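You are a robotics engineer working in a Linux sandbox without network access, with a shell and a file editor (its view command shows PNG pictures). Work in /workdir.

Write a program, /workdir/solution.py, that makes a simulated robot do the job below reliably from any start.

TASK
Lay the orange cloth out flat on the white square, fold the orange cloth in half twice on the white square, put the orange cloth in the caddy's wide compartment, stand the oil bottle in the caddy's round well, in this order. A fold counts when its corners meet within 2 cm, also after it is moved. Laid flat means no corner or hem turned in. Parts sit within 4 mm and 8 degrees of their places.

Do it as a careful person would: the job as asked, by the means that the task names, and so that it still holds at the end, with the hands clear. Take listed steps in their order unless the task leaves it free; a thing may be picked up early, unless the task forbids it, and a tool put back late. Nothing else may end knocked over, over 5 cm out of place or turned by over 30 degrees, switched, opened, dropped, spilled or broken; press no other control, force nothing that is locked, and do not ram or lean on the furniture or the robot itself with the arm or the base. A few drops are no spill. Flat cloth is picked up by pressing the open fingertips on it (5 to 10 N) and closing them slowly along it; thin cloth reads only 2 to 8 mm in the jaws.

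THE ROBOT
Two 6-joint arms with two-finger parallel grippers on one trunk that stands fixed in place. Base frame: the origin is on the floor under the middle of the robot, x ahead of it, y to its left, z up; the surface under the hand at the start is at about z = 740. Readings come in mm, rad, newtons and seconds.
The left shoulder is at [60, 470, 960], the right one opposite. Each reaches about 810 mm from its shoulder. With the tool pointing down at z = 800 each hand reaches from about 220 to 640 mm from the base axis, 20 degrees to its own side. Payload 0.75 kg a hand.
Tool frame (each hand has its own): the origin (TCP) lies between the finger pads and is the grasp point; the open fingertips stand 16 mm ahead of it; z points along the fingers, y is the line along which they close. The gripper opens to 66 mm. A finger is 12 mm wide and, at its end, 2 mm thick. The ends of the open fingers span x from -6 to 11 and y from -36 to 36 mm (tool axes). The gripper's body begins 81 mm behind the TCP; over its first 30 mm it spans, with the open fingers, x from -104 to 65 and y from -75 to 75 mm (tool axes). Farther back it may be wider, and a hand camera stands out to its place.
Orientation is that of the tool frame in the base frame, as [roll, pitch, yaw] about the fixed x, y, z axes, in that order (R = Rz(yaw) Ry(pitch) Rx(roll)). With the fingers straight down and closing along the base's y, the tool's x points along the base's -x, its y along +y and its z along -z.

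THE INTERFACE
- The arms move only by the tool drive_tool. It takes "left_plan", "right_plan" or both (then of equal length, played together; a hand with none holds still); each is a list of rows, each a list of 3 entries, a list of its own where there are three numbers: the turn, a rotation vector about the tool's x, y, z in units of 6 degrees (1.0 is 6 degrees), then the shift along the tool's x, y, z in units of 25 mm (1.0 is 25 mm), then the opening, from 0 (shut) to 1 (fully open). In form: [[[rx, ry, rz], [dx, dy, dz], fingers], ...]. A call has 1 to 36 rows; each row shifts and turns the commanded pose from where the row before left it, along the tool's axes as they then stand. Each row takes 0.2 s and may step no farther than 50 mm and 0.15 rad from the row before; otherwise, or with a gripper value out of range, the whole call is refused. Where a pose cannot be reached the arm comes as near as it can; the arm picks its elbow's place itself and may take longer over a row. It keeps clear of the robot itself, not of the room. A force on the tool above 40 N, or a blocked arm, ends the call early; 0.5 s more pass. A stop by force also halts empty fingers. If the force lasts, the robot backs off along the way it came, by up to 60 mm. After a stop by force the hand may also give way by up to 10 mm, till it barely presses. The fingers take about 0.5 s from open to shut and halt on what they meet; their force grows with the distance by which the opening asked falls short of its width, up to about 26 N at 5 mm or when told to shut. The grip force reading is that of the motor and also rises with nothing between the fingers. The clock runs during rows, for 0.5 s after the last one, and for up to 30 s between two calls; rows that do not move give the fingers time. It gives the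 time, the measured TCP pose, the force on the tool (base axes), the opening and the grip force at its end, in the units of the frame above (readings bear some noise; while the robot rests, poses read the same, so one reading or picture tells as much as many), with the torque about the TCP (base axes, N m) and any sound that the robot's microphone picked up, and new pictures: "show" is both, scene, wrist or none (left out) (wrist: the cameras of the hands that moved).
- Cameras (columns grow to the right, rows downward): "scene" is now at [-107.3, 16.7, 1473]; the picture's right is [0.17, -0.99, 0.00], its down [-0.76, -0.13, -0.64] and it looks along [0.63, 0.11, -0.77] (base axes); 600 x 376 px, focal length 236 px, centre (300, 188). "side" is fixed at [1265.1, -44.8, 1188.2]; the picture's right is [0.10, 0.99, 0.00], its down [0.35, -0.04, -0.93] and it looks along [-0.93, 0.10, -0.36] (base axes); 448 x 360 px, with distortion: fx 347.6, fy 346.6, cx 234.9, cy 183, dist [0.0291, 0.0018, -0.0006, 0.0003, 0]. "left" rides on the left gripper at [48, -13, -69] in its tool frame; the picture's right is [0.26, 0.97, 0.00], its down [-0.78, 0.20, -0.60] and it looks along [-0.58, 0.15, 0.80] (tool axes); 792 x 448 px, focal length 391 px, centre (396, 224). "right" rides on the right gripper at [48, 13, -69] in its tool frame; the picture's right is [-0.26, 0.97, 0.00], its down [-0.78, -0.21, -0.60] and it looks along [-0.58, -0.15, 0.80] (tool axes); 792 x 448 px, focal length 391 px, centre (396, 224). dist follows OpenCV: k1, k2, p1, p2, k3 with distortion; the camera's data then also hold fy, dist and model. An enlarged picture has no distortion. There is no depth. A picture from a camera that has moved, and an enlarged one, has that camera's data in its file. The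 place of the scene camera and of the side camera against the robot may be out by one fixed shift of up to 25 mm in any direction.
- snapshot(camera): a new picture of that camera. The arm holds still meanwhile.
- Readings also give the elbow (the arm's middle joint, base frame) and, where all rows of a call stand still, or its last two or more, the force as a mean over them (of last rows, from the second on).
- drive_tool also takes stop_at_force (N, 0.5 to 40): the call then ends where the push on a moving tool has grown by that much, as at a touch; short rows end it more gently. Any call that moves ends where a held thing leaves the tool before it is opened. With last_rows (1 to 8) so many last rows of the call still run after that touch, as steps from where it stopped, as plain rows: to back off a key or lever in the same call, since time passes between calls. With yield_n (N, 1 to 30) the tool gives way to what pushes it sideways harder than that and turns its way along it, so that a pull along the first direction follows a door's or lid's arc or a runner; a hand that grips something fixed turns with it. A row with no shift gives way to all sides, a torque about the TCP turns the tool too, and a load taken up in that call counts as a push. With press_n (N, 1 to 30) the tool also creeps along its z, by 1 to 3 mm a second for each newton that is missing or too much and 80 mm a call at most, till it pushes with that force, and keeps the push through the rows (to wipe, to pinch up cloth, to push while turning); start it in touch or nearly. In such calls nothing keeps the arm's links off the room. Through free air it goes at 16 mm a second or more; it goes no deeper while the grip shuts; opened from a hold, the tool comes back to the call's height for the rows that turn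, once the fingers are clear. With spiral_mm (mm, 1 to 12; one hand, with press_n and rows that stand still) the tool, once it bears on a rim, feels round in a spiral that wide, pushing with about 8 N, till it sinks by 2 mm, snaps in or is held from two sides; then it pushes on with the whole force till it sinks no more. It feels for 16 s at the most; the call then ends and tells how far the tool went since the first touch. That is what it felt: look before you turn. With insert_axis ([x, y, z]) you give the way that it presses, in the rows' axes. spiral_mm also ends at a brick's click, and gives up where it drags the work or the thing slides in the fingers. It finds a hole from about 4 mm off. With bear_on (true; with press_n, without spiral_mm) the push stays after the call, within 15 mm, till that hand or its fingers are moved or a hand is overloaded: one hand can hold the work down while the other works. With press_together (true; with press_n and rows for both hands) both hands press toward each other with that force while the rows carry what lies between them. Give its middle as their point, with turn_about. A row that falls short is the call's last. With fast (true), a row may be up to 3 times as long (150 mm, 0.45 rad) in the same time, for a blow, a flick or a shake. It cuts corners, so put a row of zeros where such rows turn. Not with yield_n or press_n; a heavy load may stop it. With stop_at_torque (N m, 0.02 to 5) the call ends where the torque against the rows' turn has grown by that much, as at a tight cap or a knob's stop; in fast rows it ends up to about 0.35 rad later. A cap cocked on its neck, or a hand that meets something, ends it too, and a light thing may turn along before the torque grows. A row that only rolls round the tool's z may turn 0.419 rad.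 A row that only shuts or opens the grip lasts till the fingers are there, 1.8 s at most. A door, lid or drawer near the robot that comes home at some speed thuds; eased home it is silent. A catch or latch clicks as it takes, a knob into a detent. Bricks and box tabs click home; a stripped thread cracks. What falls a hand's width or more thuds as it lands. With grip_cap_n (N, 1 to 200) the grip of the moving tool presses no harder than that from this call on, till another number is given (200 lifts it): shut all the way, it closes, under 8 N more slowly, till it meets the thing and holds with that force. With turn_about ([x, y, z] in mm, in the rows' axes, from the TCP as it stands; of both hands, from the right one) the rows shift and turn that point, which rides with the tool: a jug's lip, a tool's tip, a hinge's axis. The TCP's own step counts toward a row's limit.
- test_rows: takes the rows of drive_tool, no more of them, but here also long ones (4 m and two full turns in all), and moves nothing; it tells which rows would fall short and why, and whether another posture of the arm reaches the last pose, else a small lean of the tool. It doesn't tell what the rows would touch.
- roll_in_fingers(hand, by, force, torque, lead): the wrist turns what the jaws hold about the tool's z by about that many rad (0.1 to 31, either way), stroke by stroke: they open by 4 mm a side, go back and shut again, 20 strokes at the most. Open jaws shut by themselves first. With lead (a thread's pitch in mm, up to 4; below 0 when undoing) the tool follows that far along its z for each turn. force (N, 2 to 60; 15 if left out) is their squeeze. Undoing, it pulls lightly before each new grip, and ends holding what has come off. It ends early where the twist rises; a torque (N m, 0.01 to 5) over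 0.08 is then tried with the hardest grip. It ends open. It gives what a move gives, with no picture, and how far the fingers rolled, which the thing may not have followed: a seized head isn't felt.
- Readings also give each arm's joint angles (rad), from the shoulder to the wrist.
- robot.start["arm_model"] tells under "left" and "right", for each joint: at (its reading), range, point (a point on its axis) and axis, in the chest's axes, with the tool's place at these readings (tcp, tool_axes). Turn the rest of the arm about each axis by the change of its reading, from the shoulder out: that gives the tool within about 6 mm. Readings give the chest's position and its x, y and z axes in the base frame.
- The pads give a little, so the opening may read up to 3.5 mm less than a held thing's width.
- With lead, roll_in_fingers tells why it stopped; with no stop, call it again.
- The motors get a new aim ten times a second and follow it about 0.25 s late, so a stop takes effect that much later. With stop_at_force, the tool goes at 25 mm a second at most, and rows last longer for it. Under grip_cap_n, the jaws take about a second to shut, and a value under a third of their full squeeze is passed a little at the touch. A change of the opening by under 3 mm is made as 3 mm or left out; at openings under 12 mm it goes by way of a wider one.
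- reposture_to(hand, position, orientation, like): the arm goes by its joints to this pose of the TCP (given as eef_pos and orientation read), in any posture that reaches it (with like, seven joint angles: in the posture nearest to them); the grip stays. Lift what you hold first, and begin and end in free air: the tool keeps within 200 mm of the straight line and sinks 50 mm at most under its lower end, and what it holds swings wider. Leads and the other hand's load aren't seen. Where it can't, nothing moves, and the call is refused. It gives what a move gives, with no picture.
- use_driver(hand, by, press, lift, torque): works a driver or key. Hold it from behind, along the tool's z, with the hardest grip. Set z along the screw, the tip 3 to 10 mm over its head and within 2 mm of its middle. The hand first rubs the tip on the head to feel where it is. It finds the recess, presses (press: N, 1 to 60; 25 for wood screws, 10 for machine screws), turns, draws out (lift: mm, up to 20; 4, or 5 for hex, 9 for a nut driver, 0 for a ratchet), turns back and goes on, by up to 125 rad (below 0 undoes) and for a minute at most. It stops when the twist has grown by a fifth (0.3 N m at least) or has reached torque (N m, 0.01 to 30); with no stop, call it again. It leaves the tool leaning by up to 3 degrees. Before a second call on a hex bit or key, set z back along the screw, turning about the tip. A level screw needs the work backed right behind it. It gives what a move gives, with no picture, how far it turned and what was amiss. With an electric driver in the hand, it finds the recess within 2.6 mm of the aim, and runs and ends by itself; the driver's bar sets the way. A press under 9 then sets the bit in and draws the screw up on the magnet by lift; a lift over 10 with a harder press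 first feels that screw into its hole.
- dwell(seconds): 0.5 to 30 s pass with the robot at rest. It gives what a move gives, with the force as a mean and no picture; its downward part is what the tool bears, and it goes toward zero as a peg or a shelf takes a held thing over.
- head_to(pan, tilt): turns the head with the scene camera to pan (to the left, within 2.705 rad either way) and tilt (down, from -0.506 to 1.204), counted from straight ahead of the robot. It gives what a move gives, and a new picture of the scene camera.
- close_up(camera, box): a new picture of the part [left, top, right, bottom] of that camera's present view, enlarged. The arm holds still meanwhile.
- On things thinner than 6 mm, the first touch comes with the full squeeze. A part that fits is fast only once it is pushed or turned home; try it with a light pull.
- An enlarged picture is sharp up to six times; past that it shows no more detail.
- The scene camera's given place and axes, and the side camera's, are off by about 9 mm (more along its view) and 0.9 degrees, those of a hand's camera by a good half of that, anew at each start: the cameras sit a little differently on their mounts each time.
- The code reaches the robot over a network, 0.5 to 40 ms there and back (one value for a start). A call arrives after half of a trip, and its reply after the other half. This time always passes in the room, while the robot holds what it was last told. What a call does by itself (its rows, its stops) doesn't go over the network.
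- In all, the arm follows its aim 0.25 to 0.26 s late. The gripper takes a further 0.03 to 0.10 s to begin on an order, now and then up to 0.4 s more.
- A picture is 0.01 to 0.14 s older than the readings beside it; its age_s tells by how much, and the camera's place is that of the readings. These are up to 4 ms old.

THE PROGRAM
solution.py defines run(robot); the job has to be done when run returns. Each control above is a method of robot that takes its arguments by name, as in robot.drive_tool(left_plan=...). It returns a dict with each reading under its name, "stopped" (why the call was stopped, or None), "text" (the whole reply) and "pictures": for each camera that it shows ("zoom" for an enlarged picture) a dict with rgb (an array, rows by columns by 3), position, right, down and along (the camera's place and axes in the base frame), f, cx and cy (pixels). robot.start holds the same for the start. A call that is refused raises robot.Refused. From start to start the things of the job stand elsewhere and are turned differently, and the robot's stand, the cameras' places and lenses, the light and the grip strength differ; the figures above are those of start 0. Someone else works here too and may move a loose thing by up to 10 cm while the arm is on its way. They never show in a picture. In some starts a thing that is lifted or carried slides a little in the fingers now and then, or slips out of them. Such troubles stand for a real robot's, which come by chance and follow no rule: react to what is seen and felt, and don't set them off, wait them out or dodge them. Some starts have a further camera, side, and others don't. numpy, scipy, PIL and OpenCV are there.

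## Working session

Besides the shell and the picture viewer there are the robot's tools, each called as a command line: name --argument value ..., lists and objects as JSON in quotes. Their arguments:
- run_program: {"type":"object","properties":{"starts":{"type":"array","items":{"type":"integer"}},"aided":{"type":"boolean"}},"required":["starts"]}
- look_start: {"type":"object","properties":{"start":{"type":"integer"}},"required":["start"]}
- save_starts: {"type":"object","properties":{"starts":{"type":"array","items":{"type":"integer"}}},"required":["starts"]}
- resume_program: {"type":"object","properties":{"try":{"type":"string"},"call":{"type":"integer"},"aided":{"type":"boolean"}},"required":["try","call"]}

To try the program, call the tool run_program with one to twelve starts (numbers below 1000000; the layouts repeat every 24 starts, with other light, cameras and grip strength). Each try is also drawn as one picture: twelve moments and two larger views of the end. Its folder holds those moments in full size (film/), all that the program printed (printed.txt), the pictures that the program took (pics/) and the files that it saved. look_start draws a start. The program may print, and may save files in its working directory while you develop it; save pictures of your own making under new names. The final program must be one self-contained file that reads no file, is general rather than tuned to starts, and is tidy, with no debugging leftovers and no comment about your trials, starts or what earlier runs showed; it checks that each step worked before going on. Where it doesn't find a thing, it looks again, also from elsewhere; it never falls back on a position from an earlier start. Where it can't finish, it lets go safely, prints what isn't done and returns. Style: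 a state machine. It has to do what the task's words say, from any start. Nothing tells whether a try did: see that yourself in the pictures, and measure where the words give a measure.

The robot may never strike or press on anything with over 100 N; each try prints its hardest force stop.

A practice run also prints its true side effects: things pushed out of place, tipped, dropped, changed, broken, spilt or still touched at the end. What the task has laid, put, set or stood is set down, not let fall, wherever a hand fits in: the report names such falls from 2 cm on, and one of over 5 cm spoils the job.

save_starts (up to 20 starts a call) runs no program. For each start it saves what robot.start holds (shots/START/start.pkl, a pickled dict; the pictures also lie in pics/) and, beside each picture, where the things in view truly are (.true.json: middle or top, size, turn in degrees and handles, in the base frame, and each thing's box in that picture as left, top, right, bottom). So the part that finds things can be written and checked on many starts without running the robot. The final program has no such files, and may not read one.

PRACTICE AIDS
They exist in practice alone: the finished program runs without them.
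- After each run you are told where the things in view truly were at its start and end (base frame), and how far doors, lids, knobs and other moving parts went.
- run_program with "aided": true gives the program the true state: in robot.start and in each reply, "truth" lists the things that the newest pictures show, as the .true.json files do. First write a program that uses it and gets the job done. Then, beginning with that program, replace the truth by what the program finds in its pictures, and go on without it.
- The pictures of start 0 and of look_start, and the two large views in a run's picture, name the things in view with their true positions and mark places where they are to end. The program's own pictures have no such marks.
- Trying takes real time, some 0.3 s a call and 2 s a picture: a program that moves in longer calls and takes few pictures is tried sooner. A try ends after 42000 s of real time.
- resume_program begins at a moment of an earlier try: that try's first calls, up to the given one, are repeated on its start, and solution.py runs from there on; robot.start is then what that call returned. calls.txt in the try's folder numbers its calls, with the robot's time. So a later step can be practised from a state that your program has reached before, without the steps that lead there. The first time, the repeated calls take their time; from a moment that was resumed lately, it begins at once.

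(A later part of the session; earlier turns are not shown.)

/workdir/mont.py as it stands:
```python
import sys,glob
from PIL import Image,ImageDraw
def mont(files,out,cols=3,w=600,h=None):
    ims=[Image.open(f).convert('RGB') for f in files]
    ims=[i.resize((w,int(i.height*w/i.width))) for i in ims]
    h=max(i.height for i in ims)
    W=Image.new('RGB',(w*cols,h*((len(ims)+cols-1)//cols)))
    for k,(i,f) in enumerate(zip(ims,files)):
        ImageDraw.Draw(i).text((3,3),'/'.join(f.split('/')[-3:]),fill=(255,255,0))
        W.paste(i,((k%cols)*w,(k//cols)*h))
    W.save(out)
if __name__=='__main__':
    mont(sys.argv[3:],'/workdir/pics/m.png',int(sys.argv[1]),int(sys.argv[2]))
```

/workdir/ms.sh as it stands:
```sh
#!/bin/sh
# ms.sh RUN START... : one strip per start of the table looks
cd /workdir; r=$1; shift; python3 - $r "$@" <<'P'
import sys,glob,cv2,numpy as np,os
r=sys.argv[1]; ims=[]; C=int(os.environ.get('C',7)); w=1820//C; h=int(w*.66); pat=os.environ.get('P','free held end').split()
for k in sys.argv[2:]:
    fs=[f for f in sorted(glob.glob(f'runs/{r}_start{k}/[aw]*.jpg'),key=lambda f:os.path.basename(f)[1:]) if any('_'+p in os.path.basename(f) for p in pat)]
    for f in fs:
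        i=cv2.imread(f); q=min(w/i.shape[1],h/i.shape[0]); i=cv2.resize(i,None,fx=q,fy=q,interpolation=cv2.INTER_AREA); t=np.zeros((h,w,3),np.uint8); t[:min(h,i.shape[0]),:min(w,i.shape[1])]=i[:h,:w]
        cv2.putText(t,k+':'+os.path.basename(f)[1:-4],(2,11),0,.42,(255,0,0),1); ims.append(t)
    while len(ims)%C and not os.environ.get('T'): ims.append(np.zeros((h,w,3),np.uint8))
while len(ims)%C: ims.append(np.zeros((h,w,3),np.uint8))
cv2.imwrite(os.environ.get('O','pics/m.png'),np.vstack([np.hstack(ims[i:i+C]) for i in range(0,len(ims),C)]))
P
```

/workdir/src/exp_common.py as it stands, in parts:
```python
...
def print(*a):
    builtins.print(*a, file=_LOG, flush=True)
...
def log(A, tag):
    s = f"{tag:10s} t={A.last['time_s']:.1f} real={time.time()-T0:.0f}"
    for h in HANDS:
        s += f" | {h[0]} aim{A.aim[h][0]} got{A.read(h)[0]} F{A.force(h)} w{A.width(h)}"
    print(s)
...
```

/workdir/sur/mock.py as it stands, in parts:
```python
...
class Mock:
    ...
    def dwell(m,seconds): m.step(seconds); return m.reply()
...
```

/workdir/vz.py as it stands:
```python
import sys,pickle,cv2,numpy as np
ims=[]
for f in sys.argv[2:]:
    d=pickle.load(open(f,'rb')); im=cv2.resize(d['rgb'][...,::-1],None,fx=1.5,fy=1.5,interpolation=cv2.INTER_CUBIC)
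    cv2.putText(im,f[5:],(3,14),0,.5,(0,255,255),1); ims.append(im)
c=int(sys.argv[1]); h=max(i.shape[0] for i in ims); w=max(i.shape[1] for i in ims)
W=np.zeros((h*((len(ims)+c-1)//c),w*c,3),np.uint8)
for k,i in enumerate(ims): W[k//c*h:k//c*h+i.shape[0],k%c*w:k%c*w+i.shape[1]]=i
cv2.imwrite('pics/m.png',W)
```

View /workdir/pics/m.png

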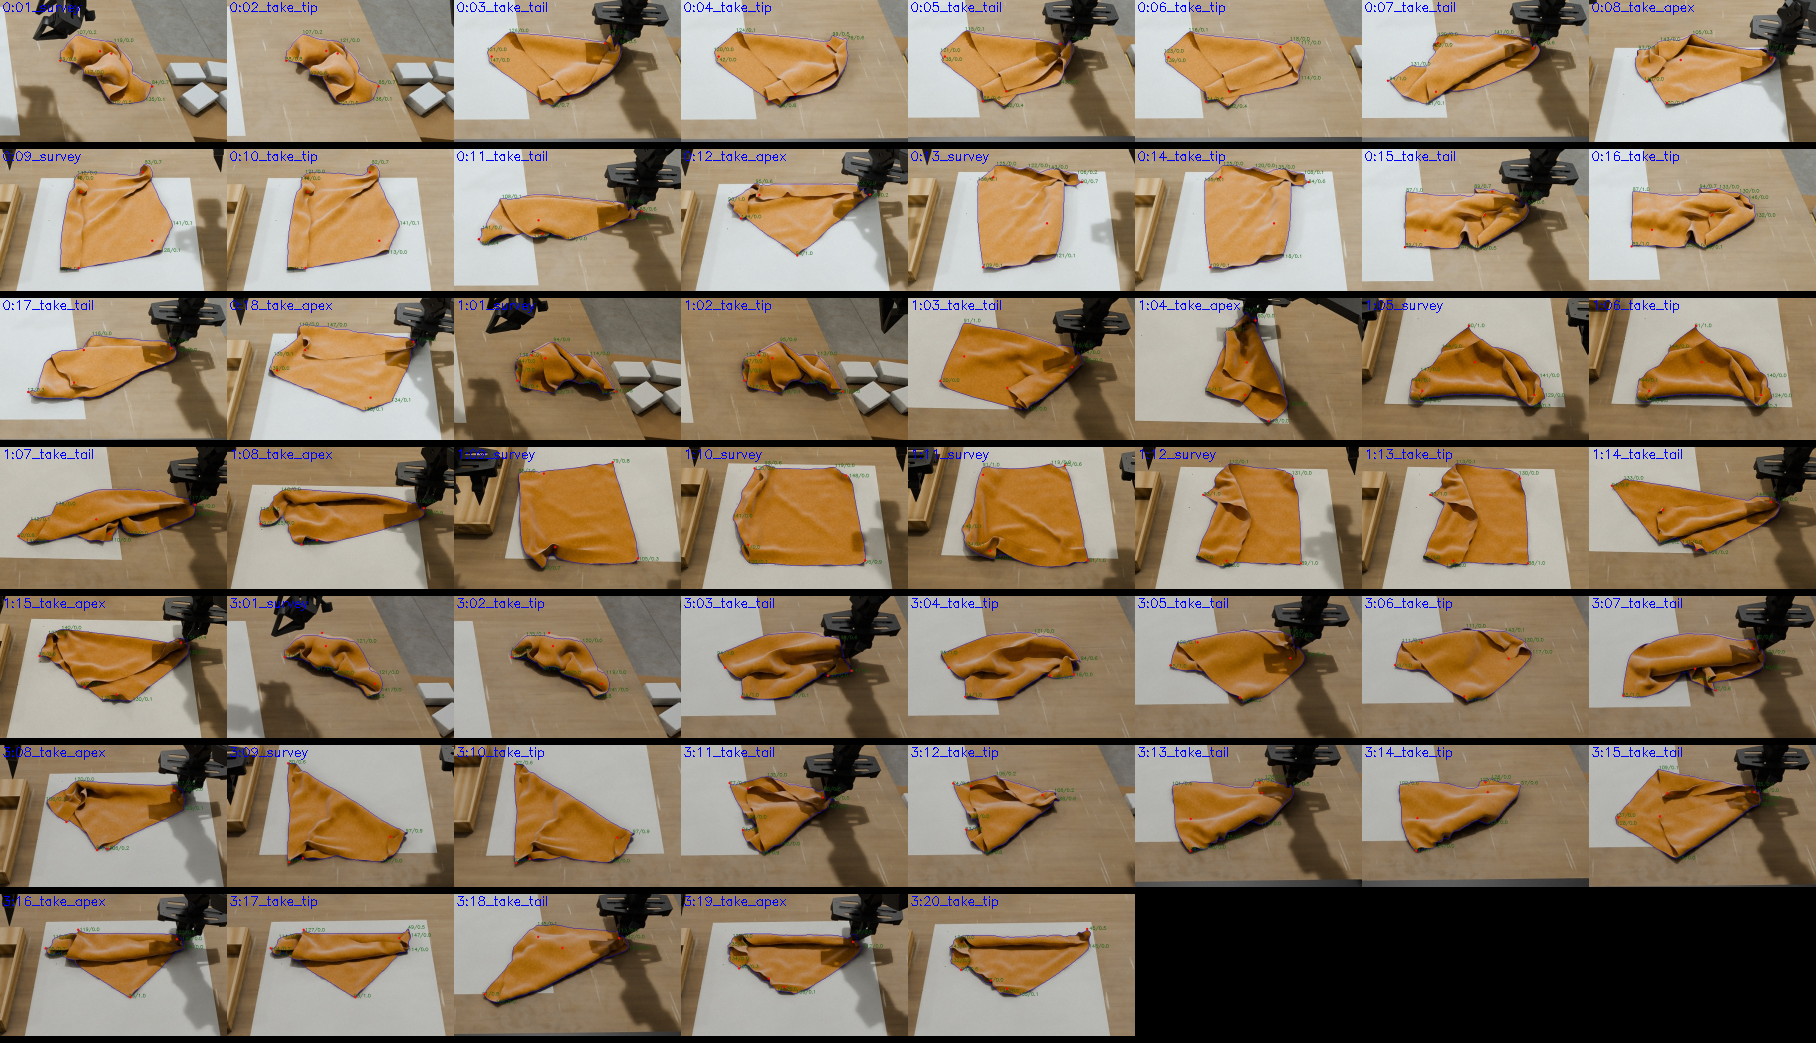

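```bash
cd /workdir; for s in 0 2 10 13; do grep real= runs/008_start$s/log.txt | tail -1 | cut -c1-40; done; grep -h STOP runs/008_start*/log.txt | cut -c1-230 | sort | uniq -c | sort -rn | head -30; python3 - <<'E'
import glob,json
R=[]
for f in sorted(glob.glob('runs/008_start*/log.txt')):
    for l in open(f):
        if l.startswith('TRIAL'): r=json.loads(l[6:]); r['s']=f.split('start')[1].split('/')[0]; R.append(r)
print('s n h geo op inset shift roll press rows | tilt askew x | droll dz dF | shutw sz sline| liftw liftz | str span strw strz | un endz diag0 diag')
for r in R:
    print('%2s %2d %s %4s %2d %3d %2d %2d %d %2d | %.2f %.2f %d | %5.1f %5.1f %5.1f | %.1f %5.1f %5.1f | %.1f %3d | %3d %3d %.1f %3d | %d %3d %d %d'%(r['s'],r['n'],r['h'][0],r['geo'],r['op'],r['inset'],r['shift'],r['roll'],r['press'],r['rows'],r['tilt'],r['askew'],r['x'],r['down_roll'],r['down_off'][1],r['down_F'],r['shut_w'],r['shut_off'][1],r['shut_off'][0],r['lift_w'],r['lift_z'],r['stretch'],r['span'],r['str_w'],r['str_z'],r['un'],r['end_z'],r['diag0'],r['diag']))
E
```

```text
shut     t=227.2 real=3256 | l at[455.9 
shut     t=234.0 real=2828 | l at[535.  
down     t=236.2 real=3148 | l at[469.8 
shut     t=223.7 real=3022 | l at[392.1 
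      3   STOP drive_tool None ['right hand out of reach, approached as far as the arm can: row 15 (row 15: joint 2 at its end (1 is at the shoulder); short by 15.0 mm and 0.087 rad)']
      3   STOP drive_tool None ['right hand out of reach, approached as far as the arm can: row 1 (row 1: joint 2 at its end (1 is at the shoulder); short by 27.0 mm and 0.14 rad)']
      2   STOP drive_tool None ['right hand out of reach, approached as far as the arm can: row 19 (row 19: joint 2 at its end (1 is at the shoulder); short by 9.0 mm and 0.035 rad)']
      2   STOP drive_tool None ['right hand out of reach, approached as far as the arm can: row 1 (row 1: joint 2 at its end (1 is at the shoulder); short by 26.0 mm and 0.14 rad)']
      2   STOP drive_tool None ['right hand out of reach, approached as far as the arm can: row 1 (row 1: joint 2 at its end (1 is at the shoulder); short by 25.0 mm and 0.14 rad)']
      2   STOP drive_tool None ['right hand out of reach, approached as far as the arm can: row 1 (row 1: joint 2 at its end (1 is at the shoulder); short by 23.0 mm and 0.14 rad)']
      1   STOP drive_tool stopped in row 8 (right hand): the held thing left the tool; the commanded pose is now the measured one []
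      1   STOP drive_tool stopped in row 3 (right hand): the force on the tool passed its limit at 40 N (the readings are from after the stop); the commanded pose is now the measured one []
      1   STOP drive_tool stopped in row 20 (left hand): the force on the tool passed its limit at 40 N (the readings are from after the stop); the commanded pose is now the measured one ['left hand out of reach, approached as far as the 
      1   STOP drive_tool stopped in row 2 (right hand): the force on the tool passed its limit at 40 N (the readings are from after the stop); the commanded pose is now the measured one []
      1   STOP drive_tool None ['right hand out of reach, approached as far as the arm can: row 18 (row 18: joint 2 at its end (1 is at the shoulder); short by 16.0 mm and 0.07 rad)']
      1   STOP drive_tool None ['right hand out of reach, approached as far as the arm can: row 18 (row 18: joint 2 at its end (1 is at the shoulder); short by 16.0 mm and 0.052 rad)']
      1   STOP drive_tool None ['right hand out of reach, approached as far as the arm can: row 18 (row 18: joint 2 at its end (1 is at the shoulder); short by 12.0 mm and 0.052 rad)']
      1   STOP drive_tool None ['right hand out of reach, approached as far as the arm can: row 17 (row 17: joint 2 at its end (1 is at the shoulder); short by 20.0 mm and 0.087 rad)']
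      1   STOP drive_tool None ['right hand out of reach, approached as far as the arm can: row 15 (row 15: joint 2 at its end (1 is at the shoulder); short by 14.0 mm and 0.07 rad)']
      1   STOP drive_tool None ['right hand out of reach, approached as far as the arm can: row 1 (row 1: joint 2 at its end (1 is at the shoulder); short by 32.0 mm and 0.14 rad)']
      1   STOP drive_tool None ['right hand out of reach, approached as far as the arm can: row 1 (row 1: joint 2 at its end (1 is at the shoulder); short by 31.0 mm and 0.14 rad)']
      1   STOP drive_tool None ['right hand out of reach, approached as far as the arm can: row 1 (row 1: joint 2 at its end (1 is at the shoulder); short by 16.0 mm and 0.07 rad)']
s n h geo op inset shift roll press rows | tilt askew x | droll dz dF | shutw sz sline| liftw liftz | str span strw strz | un endz diag0 diag
10  7 l norm 58   7  0  3 9 10 | 0.00 0.00 442 |   1.8   1.1  19.8 | 5.6   0.3   8.4 | 2.1  36 |   4  10 2.1  35 | 1   1 411 405
10  7 r  tip 44   7 -1  3 9 10 | 0.00 0.00 415 |   2.7   0.4  16.7 | 2.8  -0.4  -9.1 | 2.4  37 |   4  10 2.4  30 | 1   1 394 383
10  8 l norm 58   7 -1  3 3 10 | 0.00 0.00 437 |   2.1   1.5  11.1 | 3.1   0.4 -18.2 | 2.8  34 | -10  -6 2.8  40 | 0   1 405 353
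10  8 r norm 58  -5  0  3 9 10 | 0.00 0.00 418 |   2.4   0.6  16.4 | 3.5  -0.1   8.5 | 3.5  49 | -10  -6 3.5  48 | 0   4 383 344
10 12 l  tip 30   7 -1  0 9 10 | 0.00 0.00 444 |  -1.1   0.3  18.7 | 0.0   0.5  -4.4 | 0.0   2 |  18  27 0.0   2 | 0   2 401 412
10 12 r  tip 30  -5 -1 -3 3 10 | 0.00 0.00 434 |  -2.0  -0.9  11.3 | 2.8  -0.4  -8.7 | 1.8  47 |  18  27 1.8  49 | 0   5 370 393
10 13 l norm 30  -5  1  0 3  3 | 0.00 0.00 436 |  -0.9   0.1  10.9 | 2.1   0.2  10.8 | 2.1  59 | -10   0 2.1  53 | 0   8 412 415
10 13 r  tip 44   7  1  3 3  3 | 0.00 0.00 423 |   3.5   0.9  10.3 | 2.1  -0.2  21.4 | 2.1  16 | -10   0 2.1   9 | 0   4 393 389
10 17 l  tip 30   7  1  0 9  3 | 0.00 0.00 447 |  -2.5   0.9  18.8 | 1.8   0.3  16.5 | 1.8  34 | -10  -3 1.8  29 | 0   1 403 412
10 17 r norm 30  -5 -1  3 3  3 | 0.00 0.00 426 |   3.6   0.5  11.1 | 0.0   0.4  -3.1 | 0.0  10 | -10  -3 0.0  10 | 0   9 369 370
11  8 l  hem 44  -5  1  0 3 10 | 0.46 0.15 569 |   0.9   0.1   6.2 | 1.0  -0.2  15.4 | 1.0  27 | -10  -1 1.0  28 | 1  12 399 393
11  8 r norm 30   7  1  0 3 10 | 0.30 0.00 605 |   0.6   0.0   7.4 | 8.6  -0.4   6.7 | 1.4  31 | -10  -1 1.4  39 | 1   1 339 382
11 10 l  tip 44  -5  1  0 9  3 | 0.30 0.00 569 |   0.9  -0.7  10.7 | 1.8  -1.2   9.7 | 1.8  27 |  18  13 1.7  22 | 1  14 393 383
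11 10 r norm 44  -5  0  0 3  3 | 0.30 0.25 613 |   0.4  -0.2   5.9 | 2.5  -0.4  -0.1 | 2.5  30 |  18  13 2.5  26 | 1   1 382 387
11 14 l norm 30   7  0  0 9 10 | 0.36 0.09 555 |   0.7  -0.4  10.9 | 1.9  -0.2  -3.5 | 1.8  37 |  18   2 1.8  33 | 1   5 393 409
11 14 r  hem 30  -5 -1 -3 9 10 | 0.00 0.00 552 |  -3.4  -0.9  13.8 | 1.8  -0.6   0.8 | 1.8  63 |  18   2 1.8  71 | 1   2 334 340
11 15 l norm 30  -5  1  0 9  3 | 0.36 0.00 551 |   0.8  -0.5   8.9 | 0.0  -0.7   4.8 | 0.0   4 |  18  19 0.0   4 | 1   3 409 405
11 15 r  hem 30   7  0  3 9  3 | 0.04 0.00 568 |   2.3   0.2  14.2 | 1.4  -0.1   6.2 | 0.0   2 |  18  19 0.0   2 | 1   1 340 345
11 16 l  hem 58   7 -1 -3 9 10 | 0.62 0.22 563 |  -3.0   0.9   8.5 | 3.0  -0.6 -11.8 | 2.6  27 | -10 -13 2.6  36 | 1   2 405 379
11 16 r  tip 30  -5  0 -3 3 10 | 0.00 0.00 570 |  -2.5  -1.2   9.3 | 2.6  -0.3   5.8 | 2.5  43 | -10 -13 2.4  49 | 1   1 345 320
13 14 l norm 58   7 -1  3 3 10 | 0.40 0.44 611 |   2.4   1.1   0.3 | 1.7   0.9 -25.5 | 1.7  37 | -10  -5 1.7  31 | 0   1 373 348
13 14 r norm 58  -5  0 -3 9 10 | 0.02 0.00 568 |  -3.6  -0.2   1.3 | 2.6   7.3  -5.7 | 1.7  46 | -10  -5 1.7  38 | 0   1 403 396
 2  6 l norm 30  -5  1 -3 3  3 | 0.02 0.00 581 |  -1.6  -0.4   7.5 | 1.9   0.0  11.1 | 1.9  46 |  18  13 1.9  43 | 0  12 357 363
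 2  6 r  hem 44  -5  0  0 9  3 | 0.68 0.20 584 |   0.1  -1.4   7.0 | 1.9  -0.9   4.3 | 1.9  33 |  18  13 1.9  34 | 0   1 338 334
 2  9 l  hem 30   7  1 -3 3  3 | 0.00 0.00 395 |  -3.7   1.4  10.8 | 0.0   0.5  10.8 | 0.0   7 |  18  25 0.0   7 | 1   7 406 421
 2  9 r  tip 44  -5  0  3 9  3 | 0.00 0.00 405 |   1.9   0.1  13.4 | 2.2  -0.3   5.6 | 2.2  37 |  18  25 2.2  28 | 1   4 401 375
 2 11 l norm 58  -5 -1  3 3  3 | 0.20 0.00 596 |   4.5   2.4   8.5 | 2.2   0.2 -28.6 | 2.2  33 |   4   6 2.2  24 | 1   3 364 310
 2 11 r  hem 30  -5  0 -3 3  3 | 0.50 0.07 579 |  -2.5  -1.6   8.2 | 1.9  -0.6   1.5 | 1.9  38 |   4   6 1.9  48 | 1   8 404 400
 6  8 l  hem 30   7  1 -3 3  3 | 0.48 0.00 603 |  -1.8  -1.1   5.0 | 2.9  -0.9   9.3 | 2.9  27 | -10   0 2.9  25 | 0   1 308 313
 6  8 r  hem 44  -5  1  0 9  3 | 0.16 0.00 545 |  -1.4   2.0  12.1 | 2.3   2.2  22.6 | 2.2  41 | -10   0 2.2  40 | 0   2 322 325
 6 10 l  tip 30  -5  1  0 9  3 | 0.00 0.00 356 |  -1.2  -0.1  19.2 | 2.0   0.4  17.1 | 1.8  48 |   4  13 1.8  42 | 1   2 415 416
 6 10 r  hem 30  -5 -1 -3 3  3 | 0.00 0.00 384 |  -3.7   1.2  19.7 | 2.7   1.5  -1.5 | 2.7  60 |   4  13 2.7  54 | 1  13 376 385
 8 18 l norm 58   7  1  3 3  3 | 0.00 0.00 368 |   2.2   0.6  11.5 | 2.6  -0.1  24.6 | 2.6  18 |  18  -1 2.6  24 | 0   3 369 367
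 8 18 r norm 30   7  0  3 9  3 | 0.00 0.00 377 |   1.6   1.3  18.0 | 3.3   1.0   6.3 | 2.6  32 |  18  -1 2.6  28 | 0   1 372 373
 8 20 l  tip 44   7 -1  0 3  3 | 0.00 0.00 370 |  -1.0   0.5  12.8 | 0.0   0.2 -13.6 | 0.0   8 |  18  19 0.0   8 | 1   9 367 407
 8 20 r  tip 44   7  0 -3 9  3 | 0.00 0.00 341 |  -4.4   2.5  22.6 | 4.0   1.0   6.4 | 3.6  32 |  18  19 3.6  25 | 1   1 373 388
```

```bash
cd /workdir; C=8 T=1 P="take survey trial" ./ms.sh 008 2 6 10 11 13
```

```text
(no output)
```

View /workdir/pics/m.png

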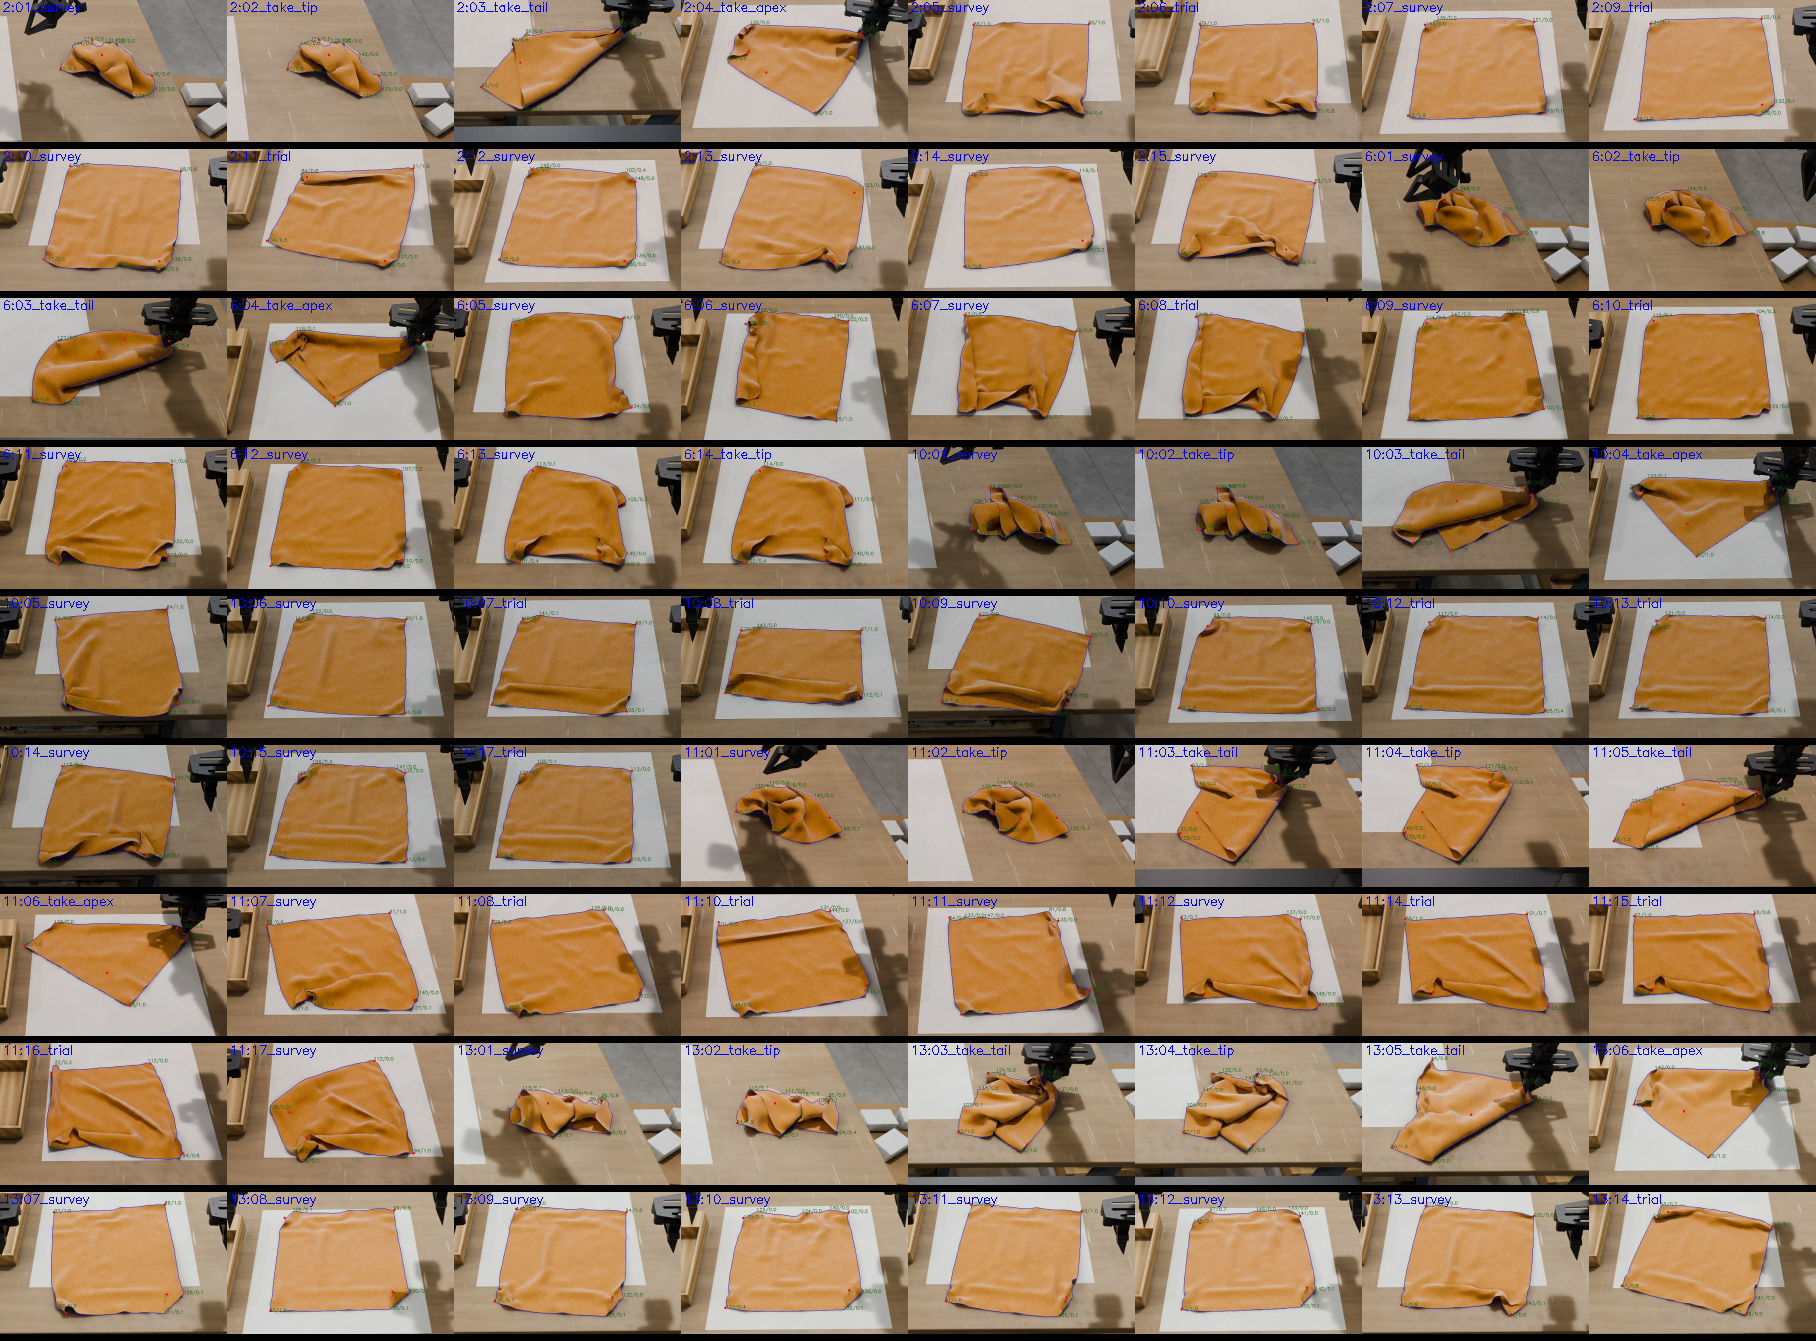

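```bash
cd /workdir; python3 vz.py 2 runs/008_start10/v06_survey.pkl runs/008_start10/v10_survey.pkl runs/008_start10/v13_trial.pkl runs/008_start6/v10_trial.pkl runs/008_start13/v08_survey.pkl runs/008_start2/v09_trial.pkl; ls runs/008_start*/w*.jpg
```

```text
runs/008_start10/w11_down_l.jpg
runs/008_start10/w11_down_r.jpg
runs/008_start10/w16_down_l.jpg
runs/008_start10/w16_down_r.jpg
runs/008_start11/w09_down_l.jpg
runs/008_start11/w09_down_r.jpg
runs/008_start11/w13_down_l.jpg
runs/008_start11/w13_down_r.jpg
runs/008_start2/w08_down_l.jpg
runs/008_start2/w08_down_r.jpg
runs/008_start8/w19_down_l.jpg
runs/008_start8/w19_down_r.jpg
```

View /workdir/pics/m.png

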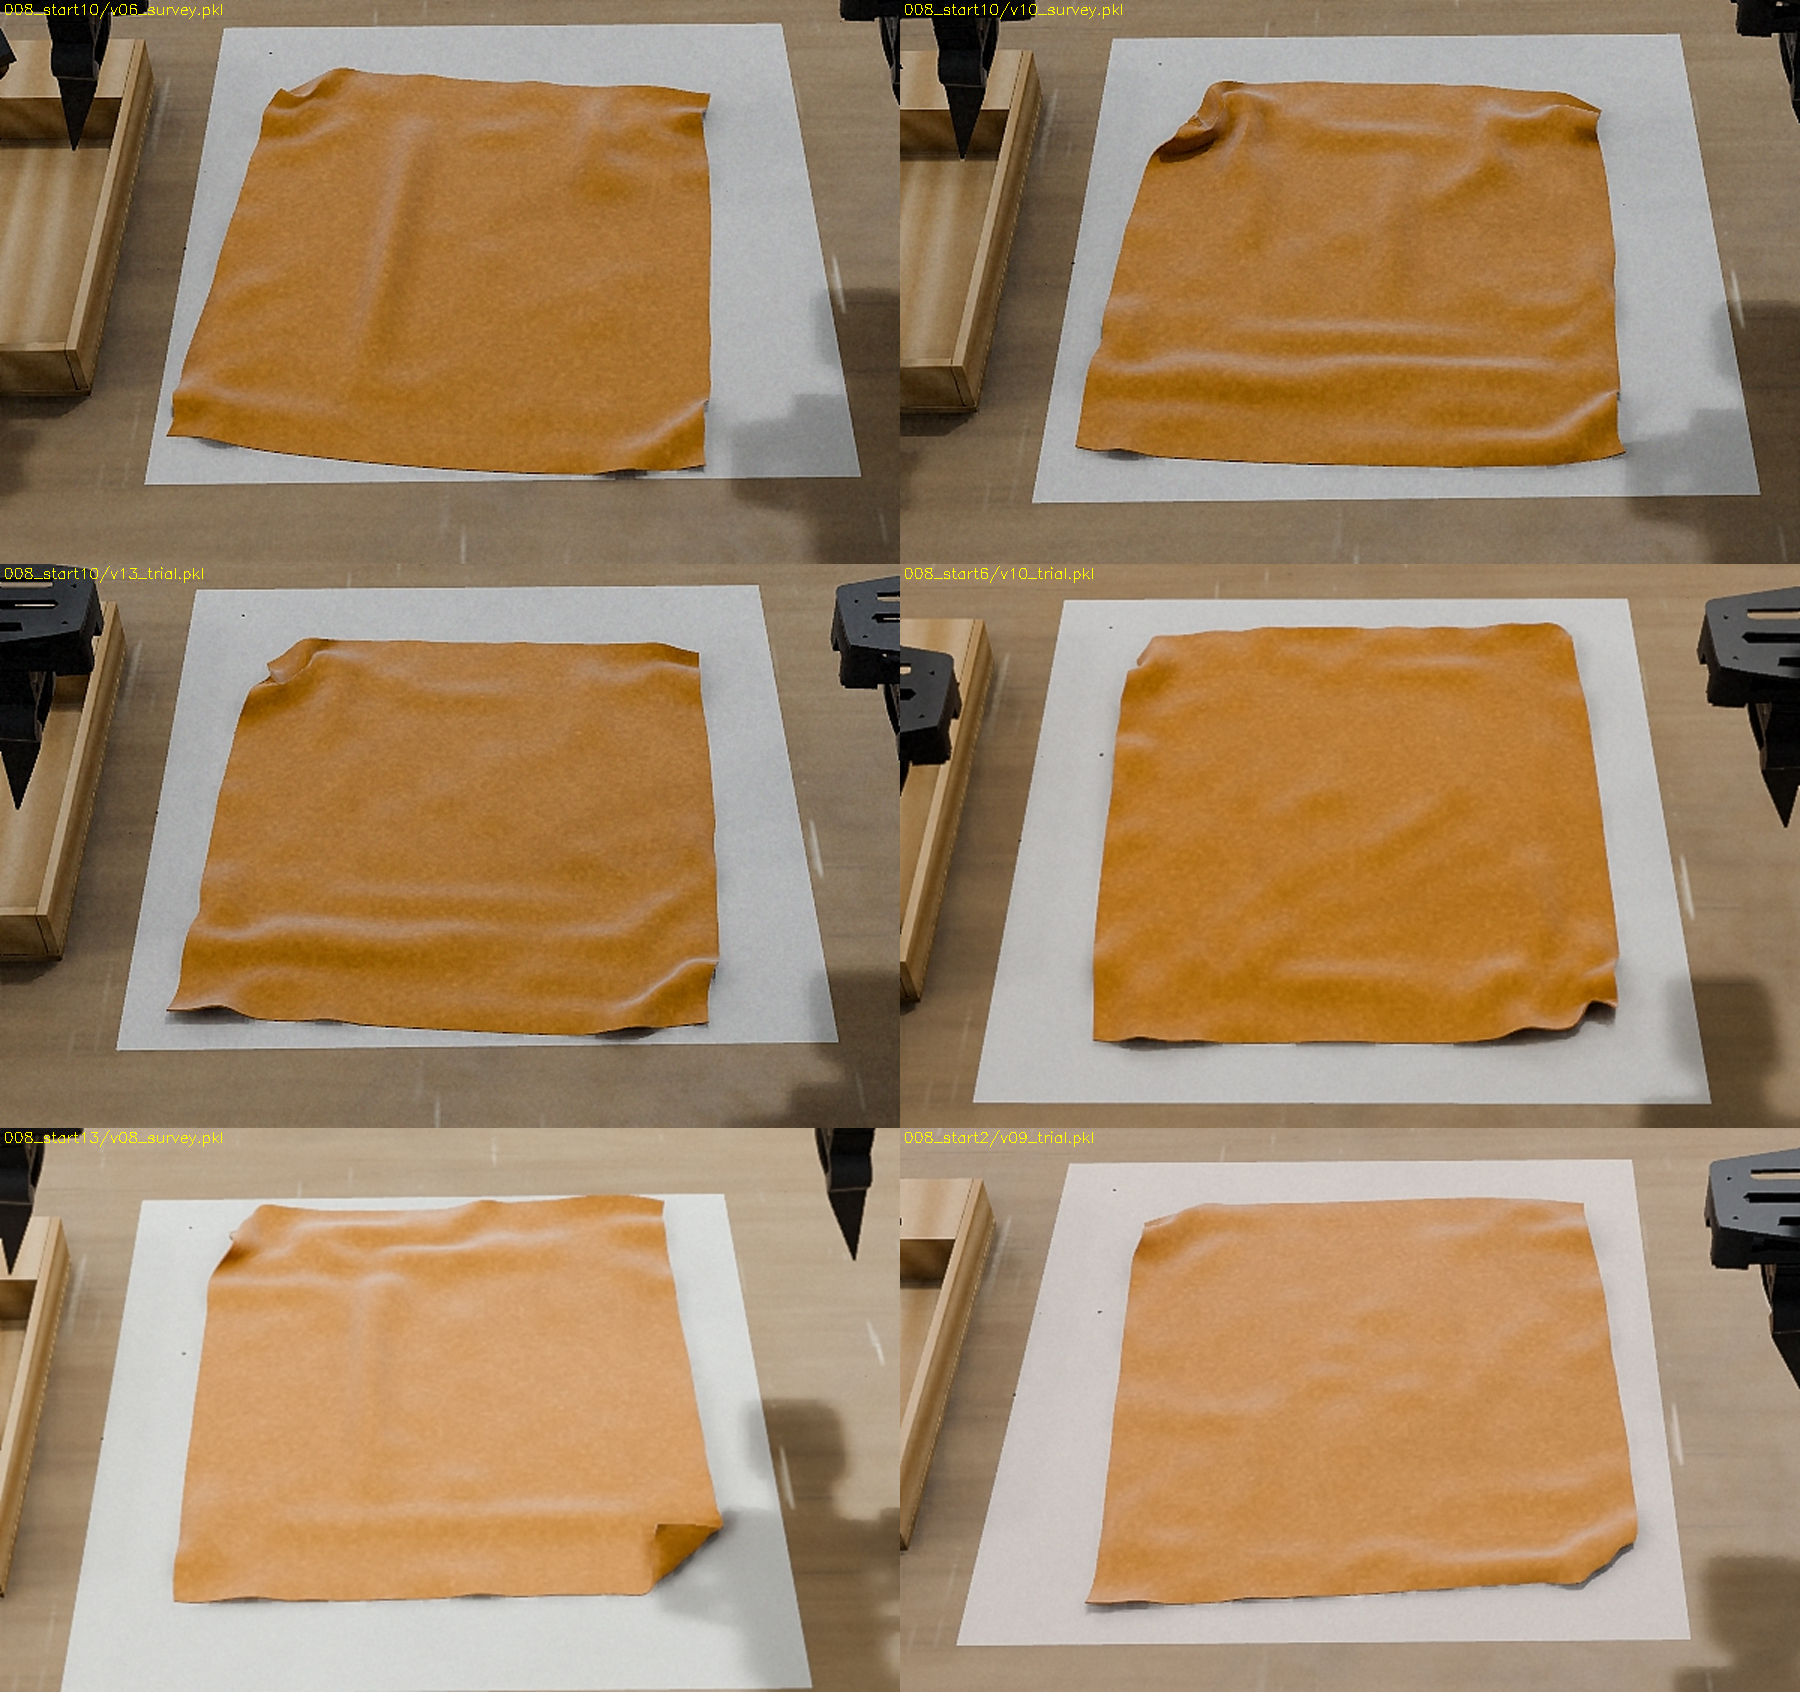

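```bash
cd /workdir; python3 mont.py 3 600 runs/008_start*/w*.jpg
```

```text
(no output)
```

View /workdir/pics/m.png

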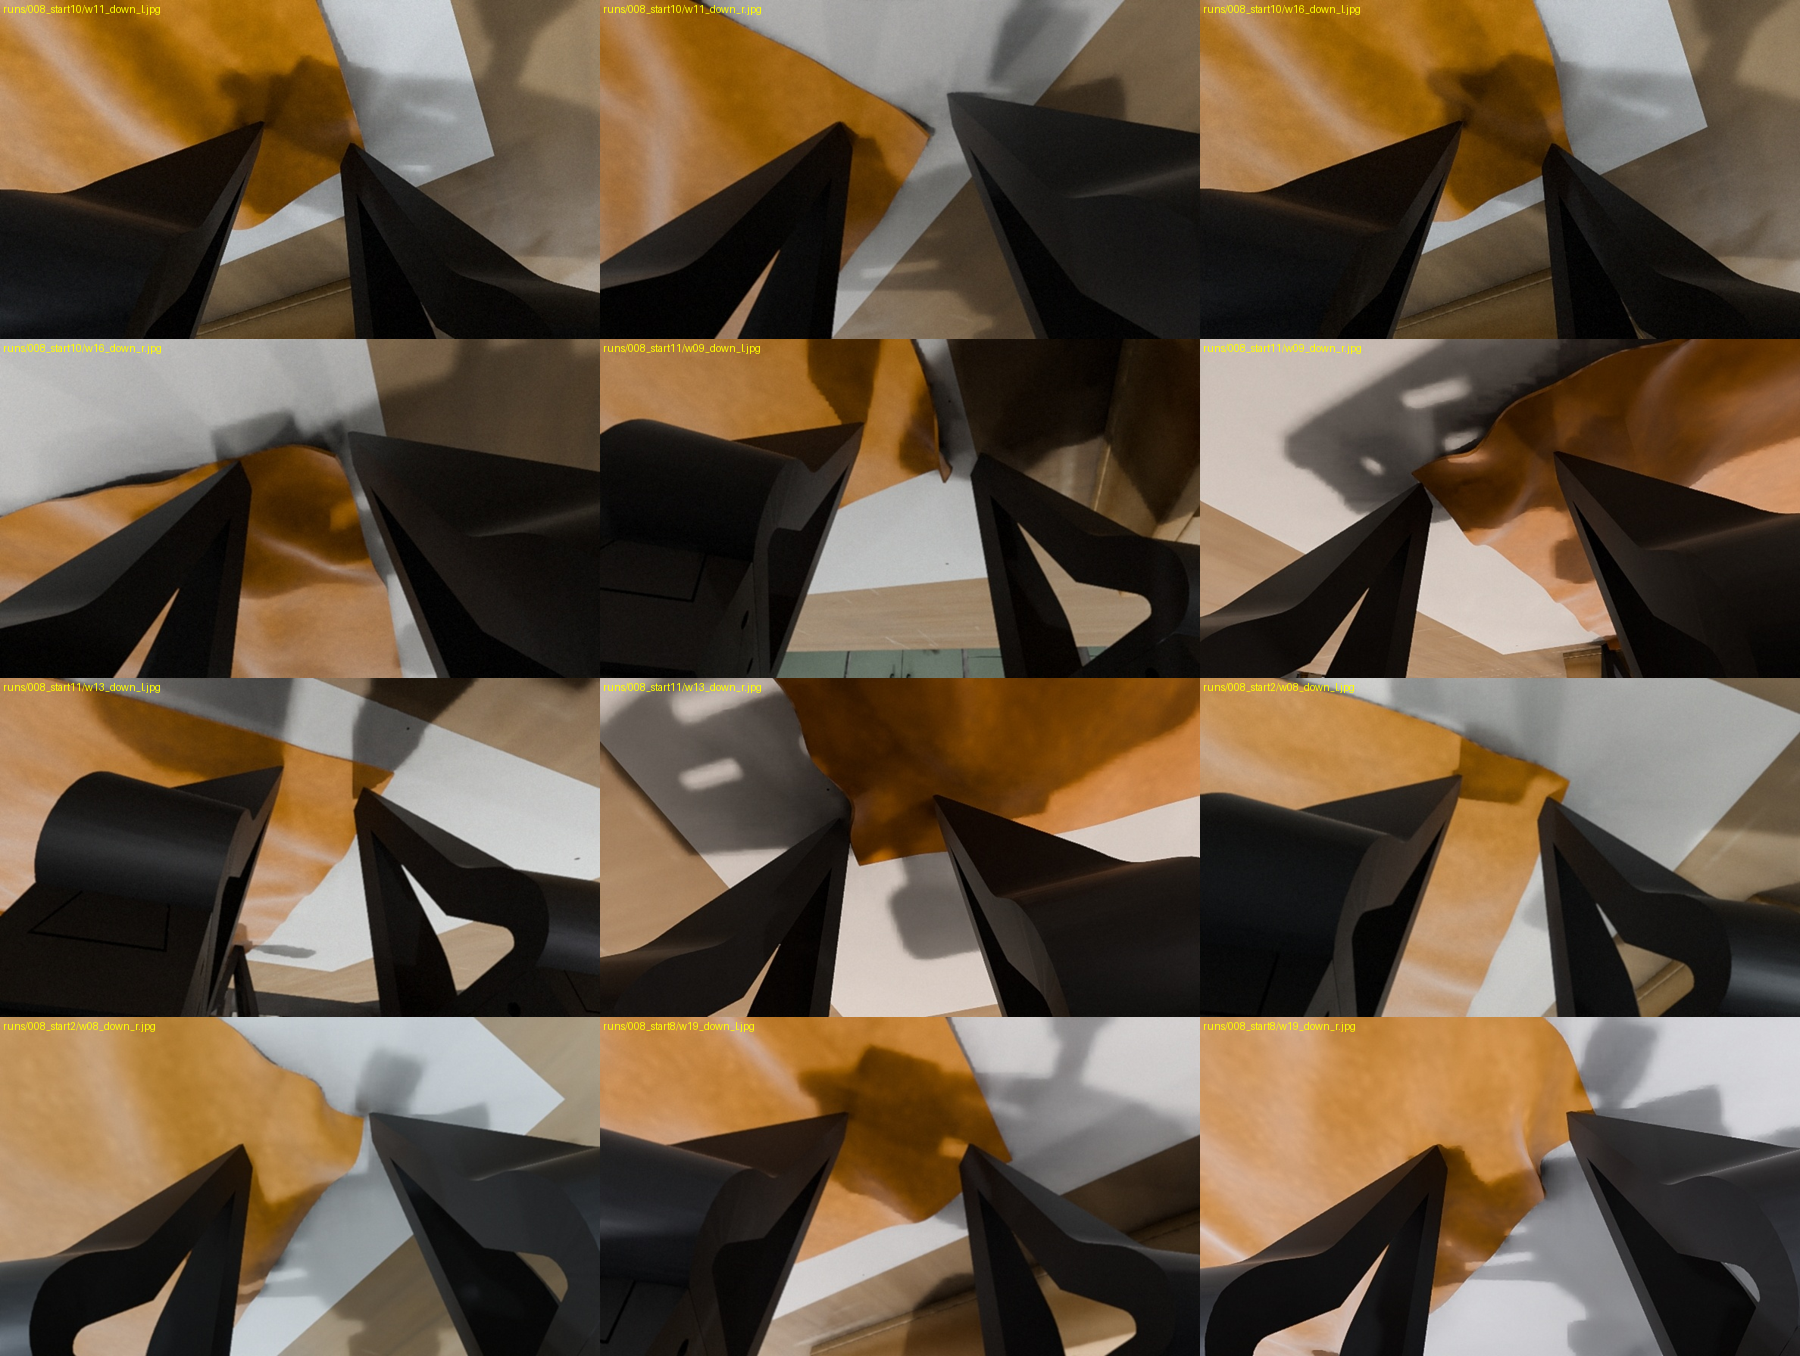

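```bash
cd /workdir
cat > solution.py <<'E'
import time
def run(robot):
    t=time.time()
    for k in range(3): r=robot.dwell(seconds=5)
    print(t%10000, time.time()%10000, r['time_s'])
E
```

```text
(no output)
```

resume_program --try "008_start10" --call 1

```text
start 10: the program ran to its end; ended at 19 s after 3 calls; force stops 0; side effects: none; picture: runs/009_start10/film.png
truly, at the start (base frame, mm): orange cloth middle [535.0, -362.0, 762.0], its own corners [[576.0, -358.0, 741.0], [517.0, -273.0, 741.0], [608.0, -326.0, 783.0], [471.0, -487.0, 741.0]], 22% lying open; white square top [600.0, 10.0, 740.0], turned -90.0 degrees; caddy's wide compartment top [575.0, 340.0, 746.0], turned -90.0 degrees; brown oil bottle middle [597.0, 520.0, 797.0], turned -93.0 degrees
truly, at the end (base frame, mm): orange cloth middle [535.0, -362.0, 762.0], its own corners [[576.0, -358.0, 741.0], [517.0, -273.0, 741.0], [608.0, -326.0, 783.0], [471.0, -487.0, 741.0]], 22% lying open; white square top [600.0, 10.0, 740.0], turned -90.0 degrees; caddy's wide compartment top [575.0, 340.0, 746.0], turned -90.0 degrees; brown oil bottle middle [597.0, 520.0, 797.0], turned -93.0 degrees; wooden care caddy middle [600.0, 340.0, 760.0], turned -90.0 degrees
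4011.1379601955414 4046.7057495117188 18.7
```

resume_program --try "008_start2" --call 1

```text
start 2: the program ran to its end; ended at 19 s after 3 calls; force stops 0; side effects: none; picture: runs/010_start2/film.png
truly, at the start (base frame, mm): orange cloth middle [557.0, -337.0, 762.0], its own corners [[597.0, -345.0, 741.0], [550.0, -238.0, 741.0], [620.0, -320.0, 768.0], [531.0, -443.0, 741.0]], 19% lying open; white square top [550.0, 60.0, 740.0], turned -90.0 degrees; caddy's wide compartment top [525.0, 390.0, 746.0], turned -90.0 degrees; brown oil bottle middle [515.0, 556.0, 797.0], turned -88.0 degrees
truly, at the end (base frame, mm): orange cloth middle [557.0, -337.0, 762.0], its own corners [[597.0, -345.0, 741.0], [550.0, -238.0, 741.0], [620.0, -320.0, 768.0], [531.0, -443.0, 741.0]], 19% lying open; white square top [550.0, 60.0, 740.0], turned -90.0 degrees; caddy's wide compartment top [525.0, 390.0, 746.0], turned -90.0 degrees; brown oil bottle middle [515.0, 556.0, 797.0], turned -88.0 degrees; wooden care caddy middle [550.0, 390.0, 760.0], turned -90.0 degrees
4102.566354751587 4135.4173374176025 18.9
```

```bash
cd /workdir; C=9 T=1 P="take" ./ms.sh 008 4 5 7 8
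```

```text
(no output)
```

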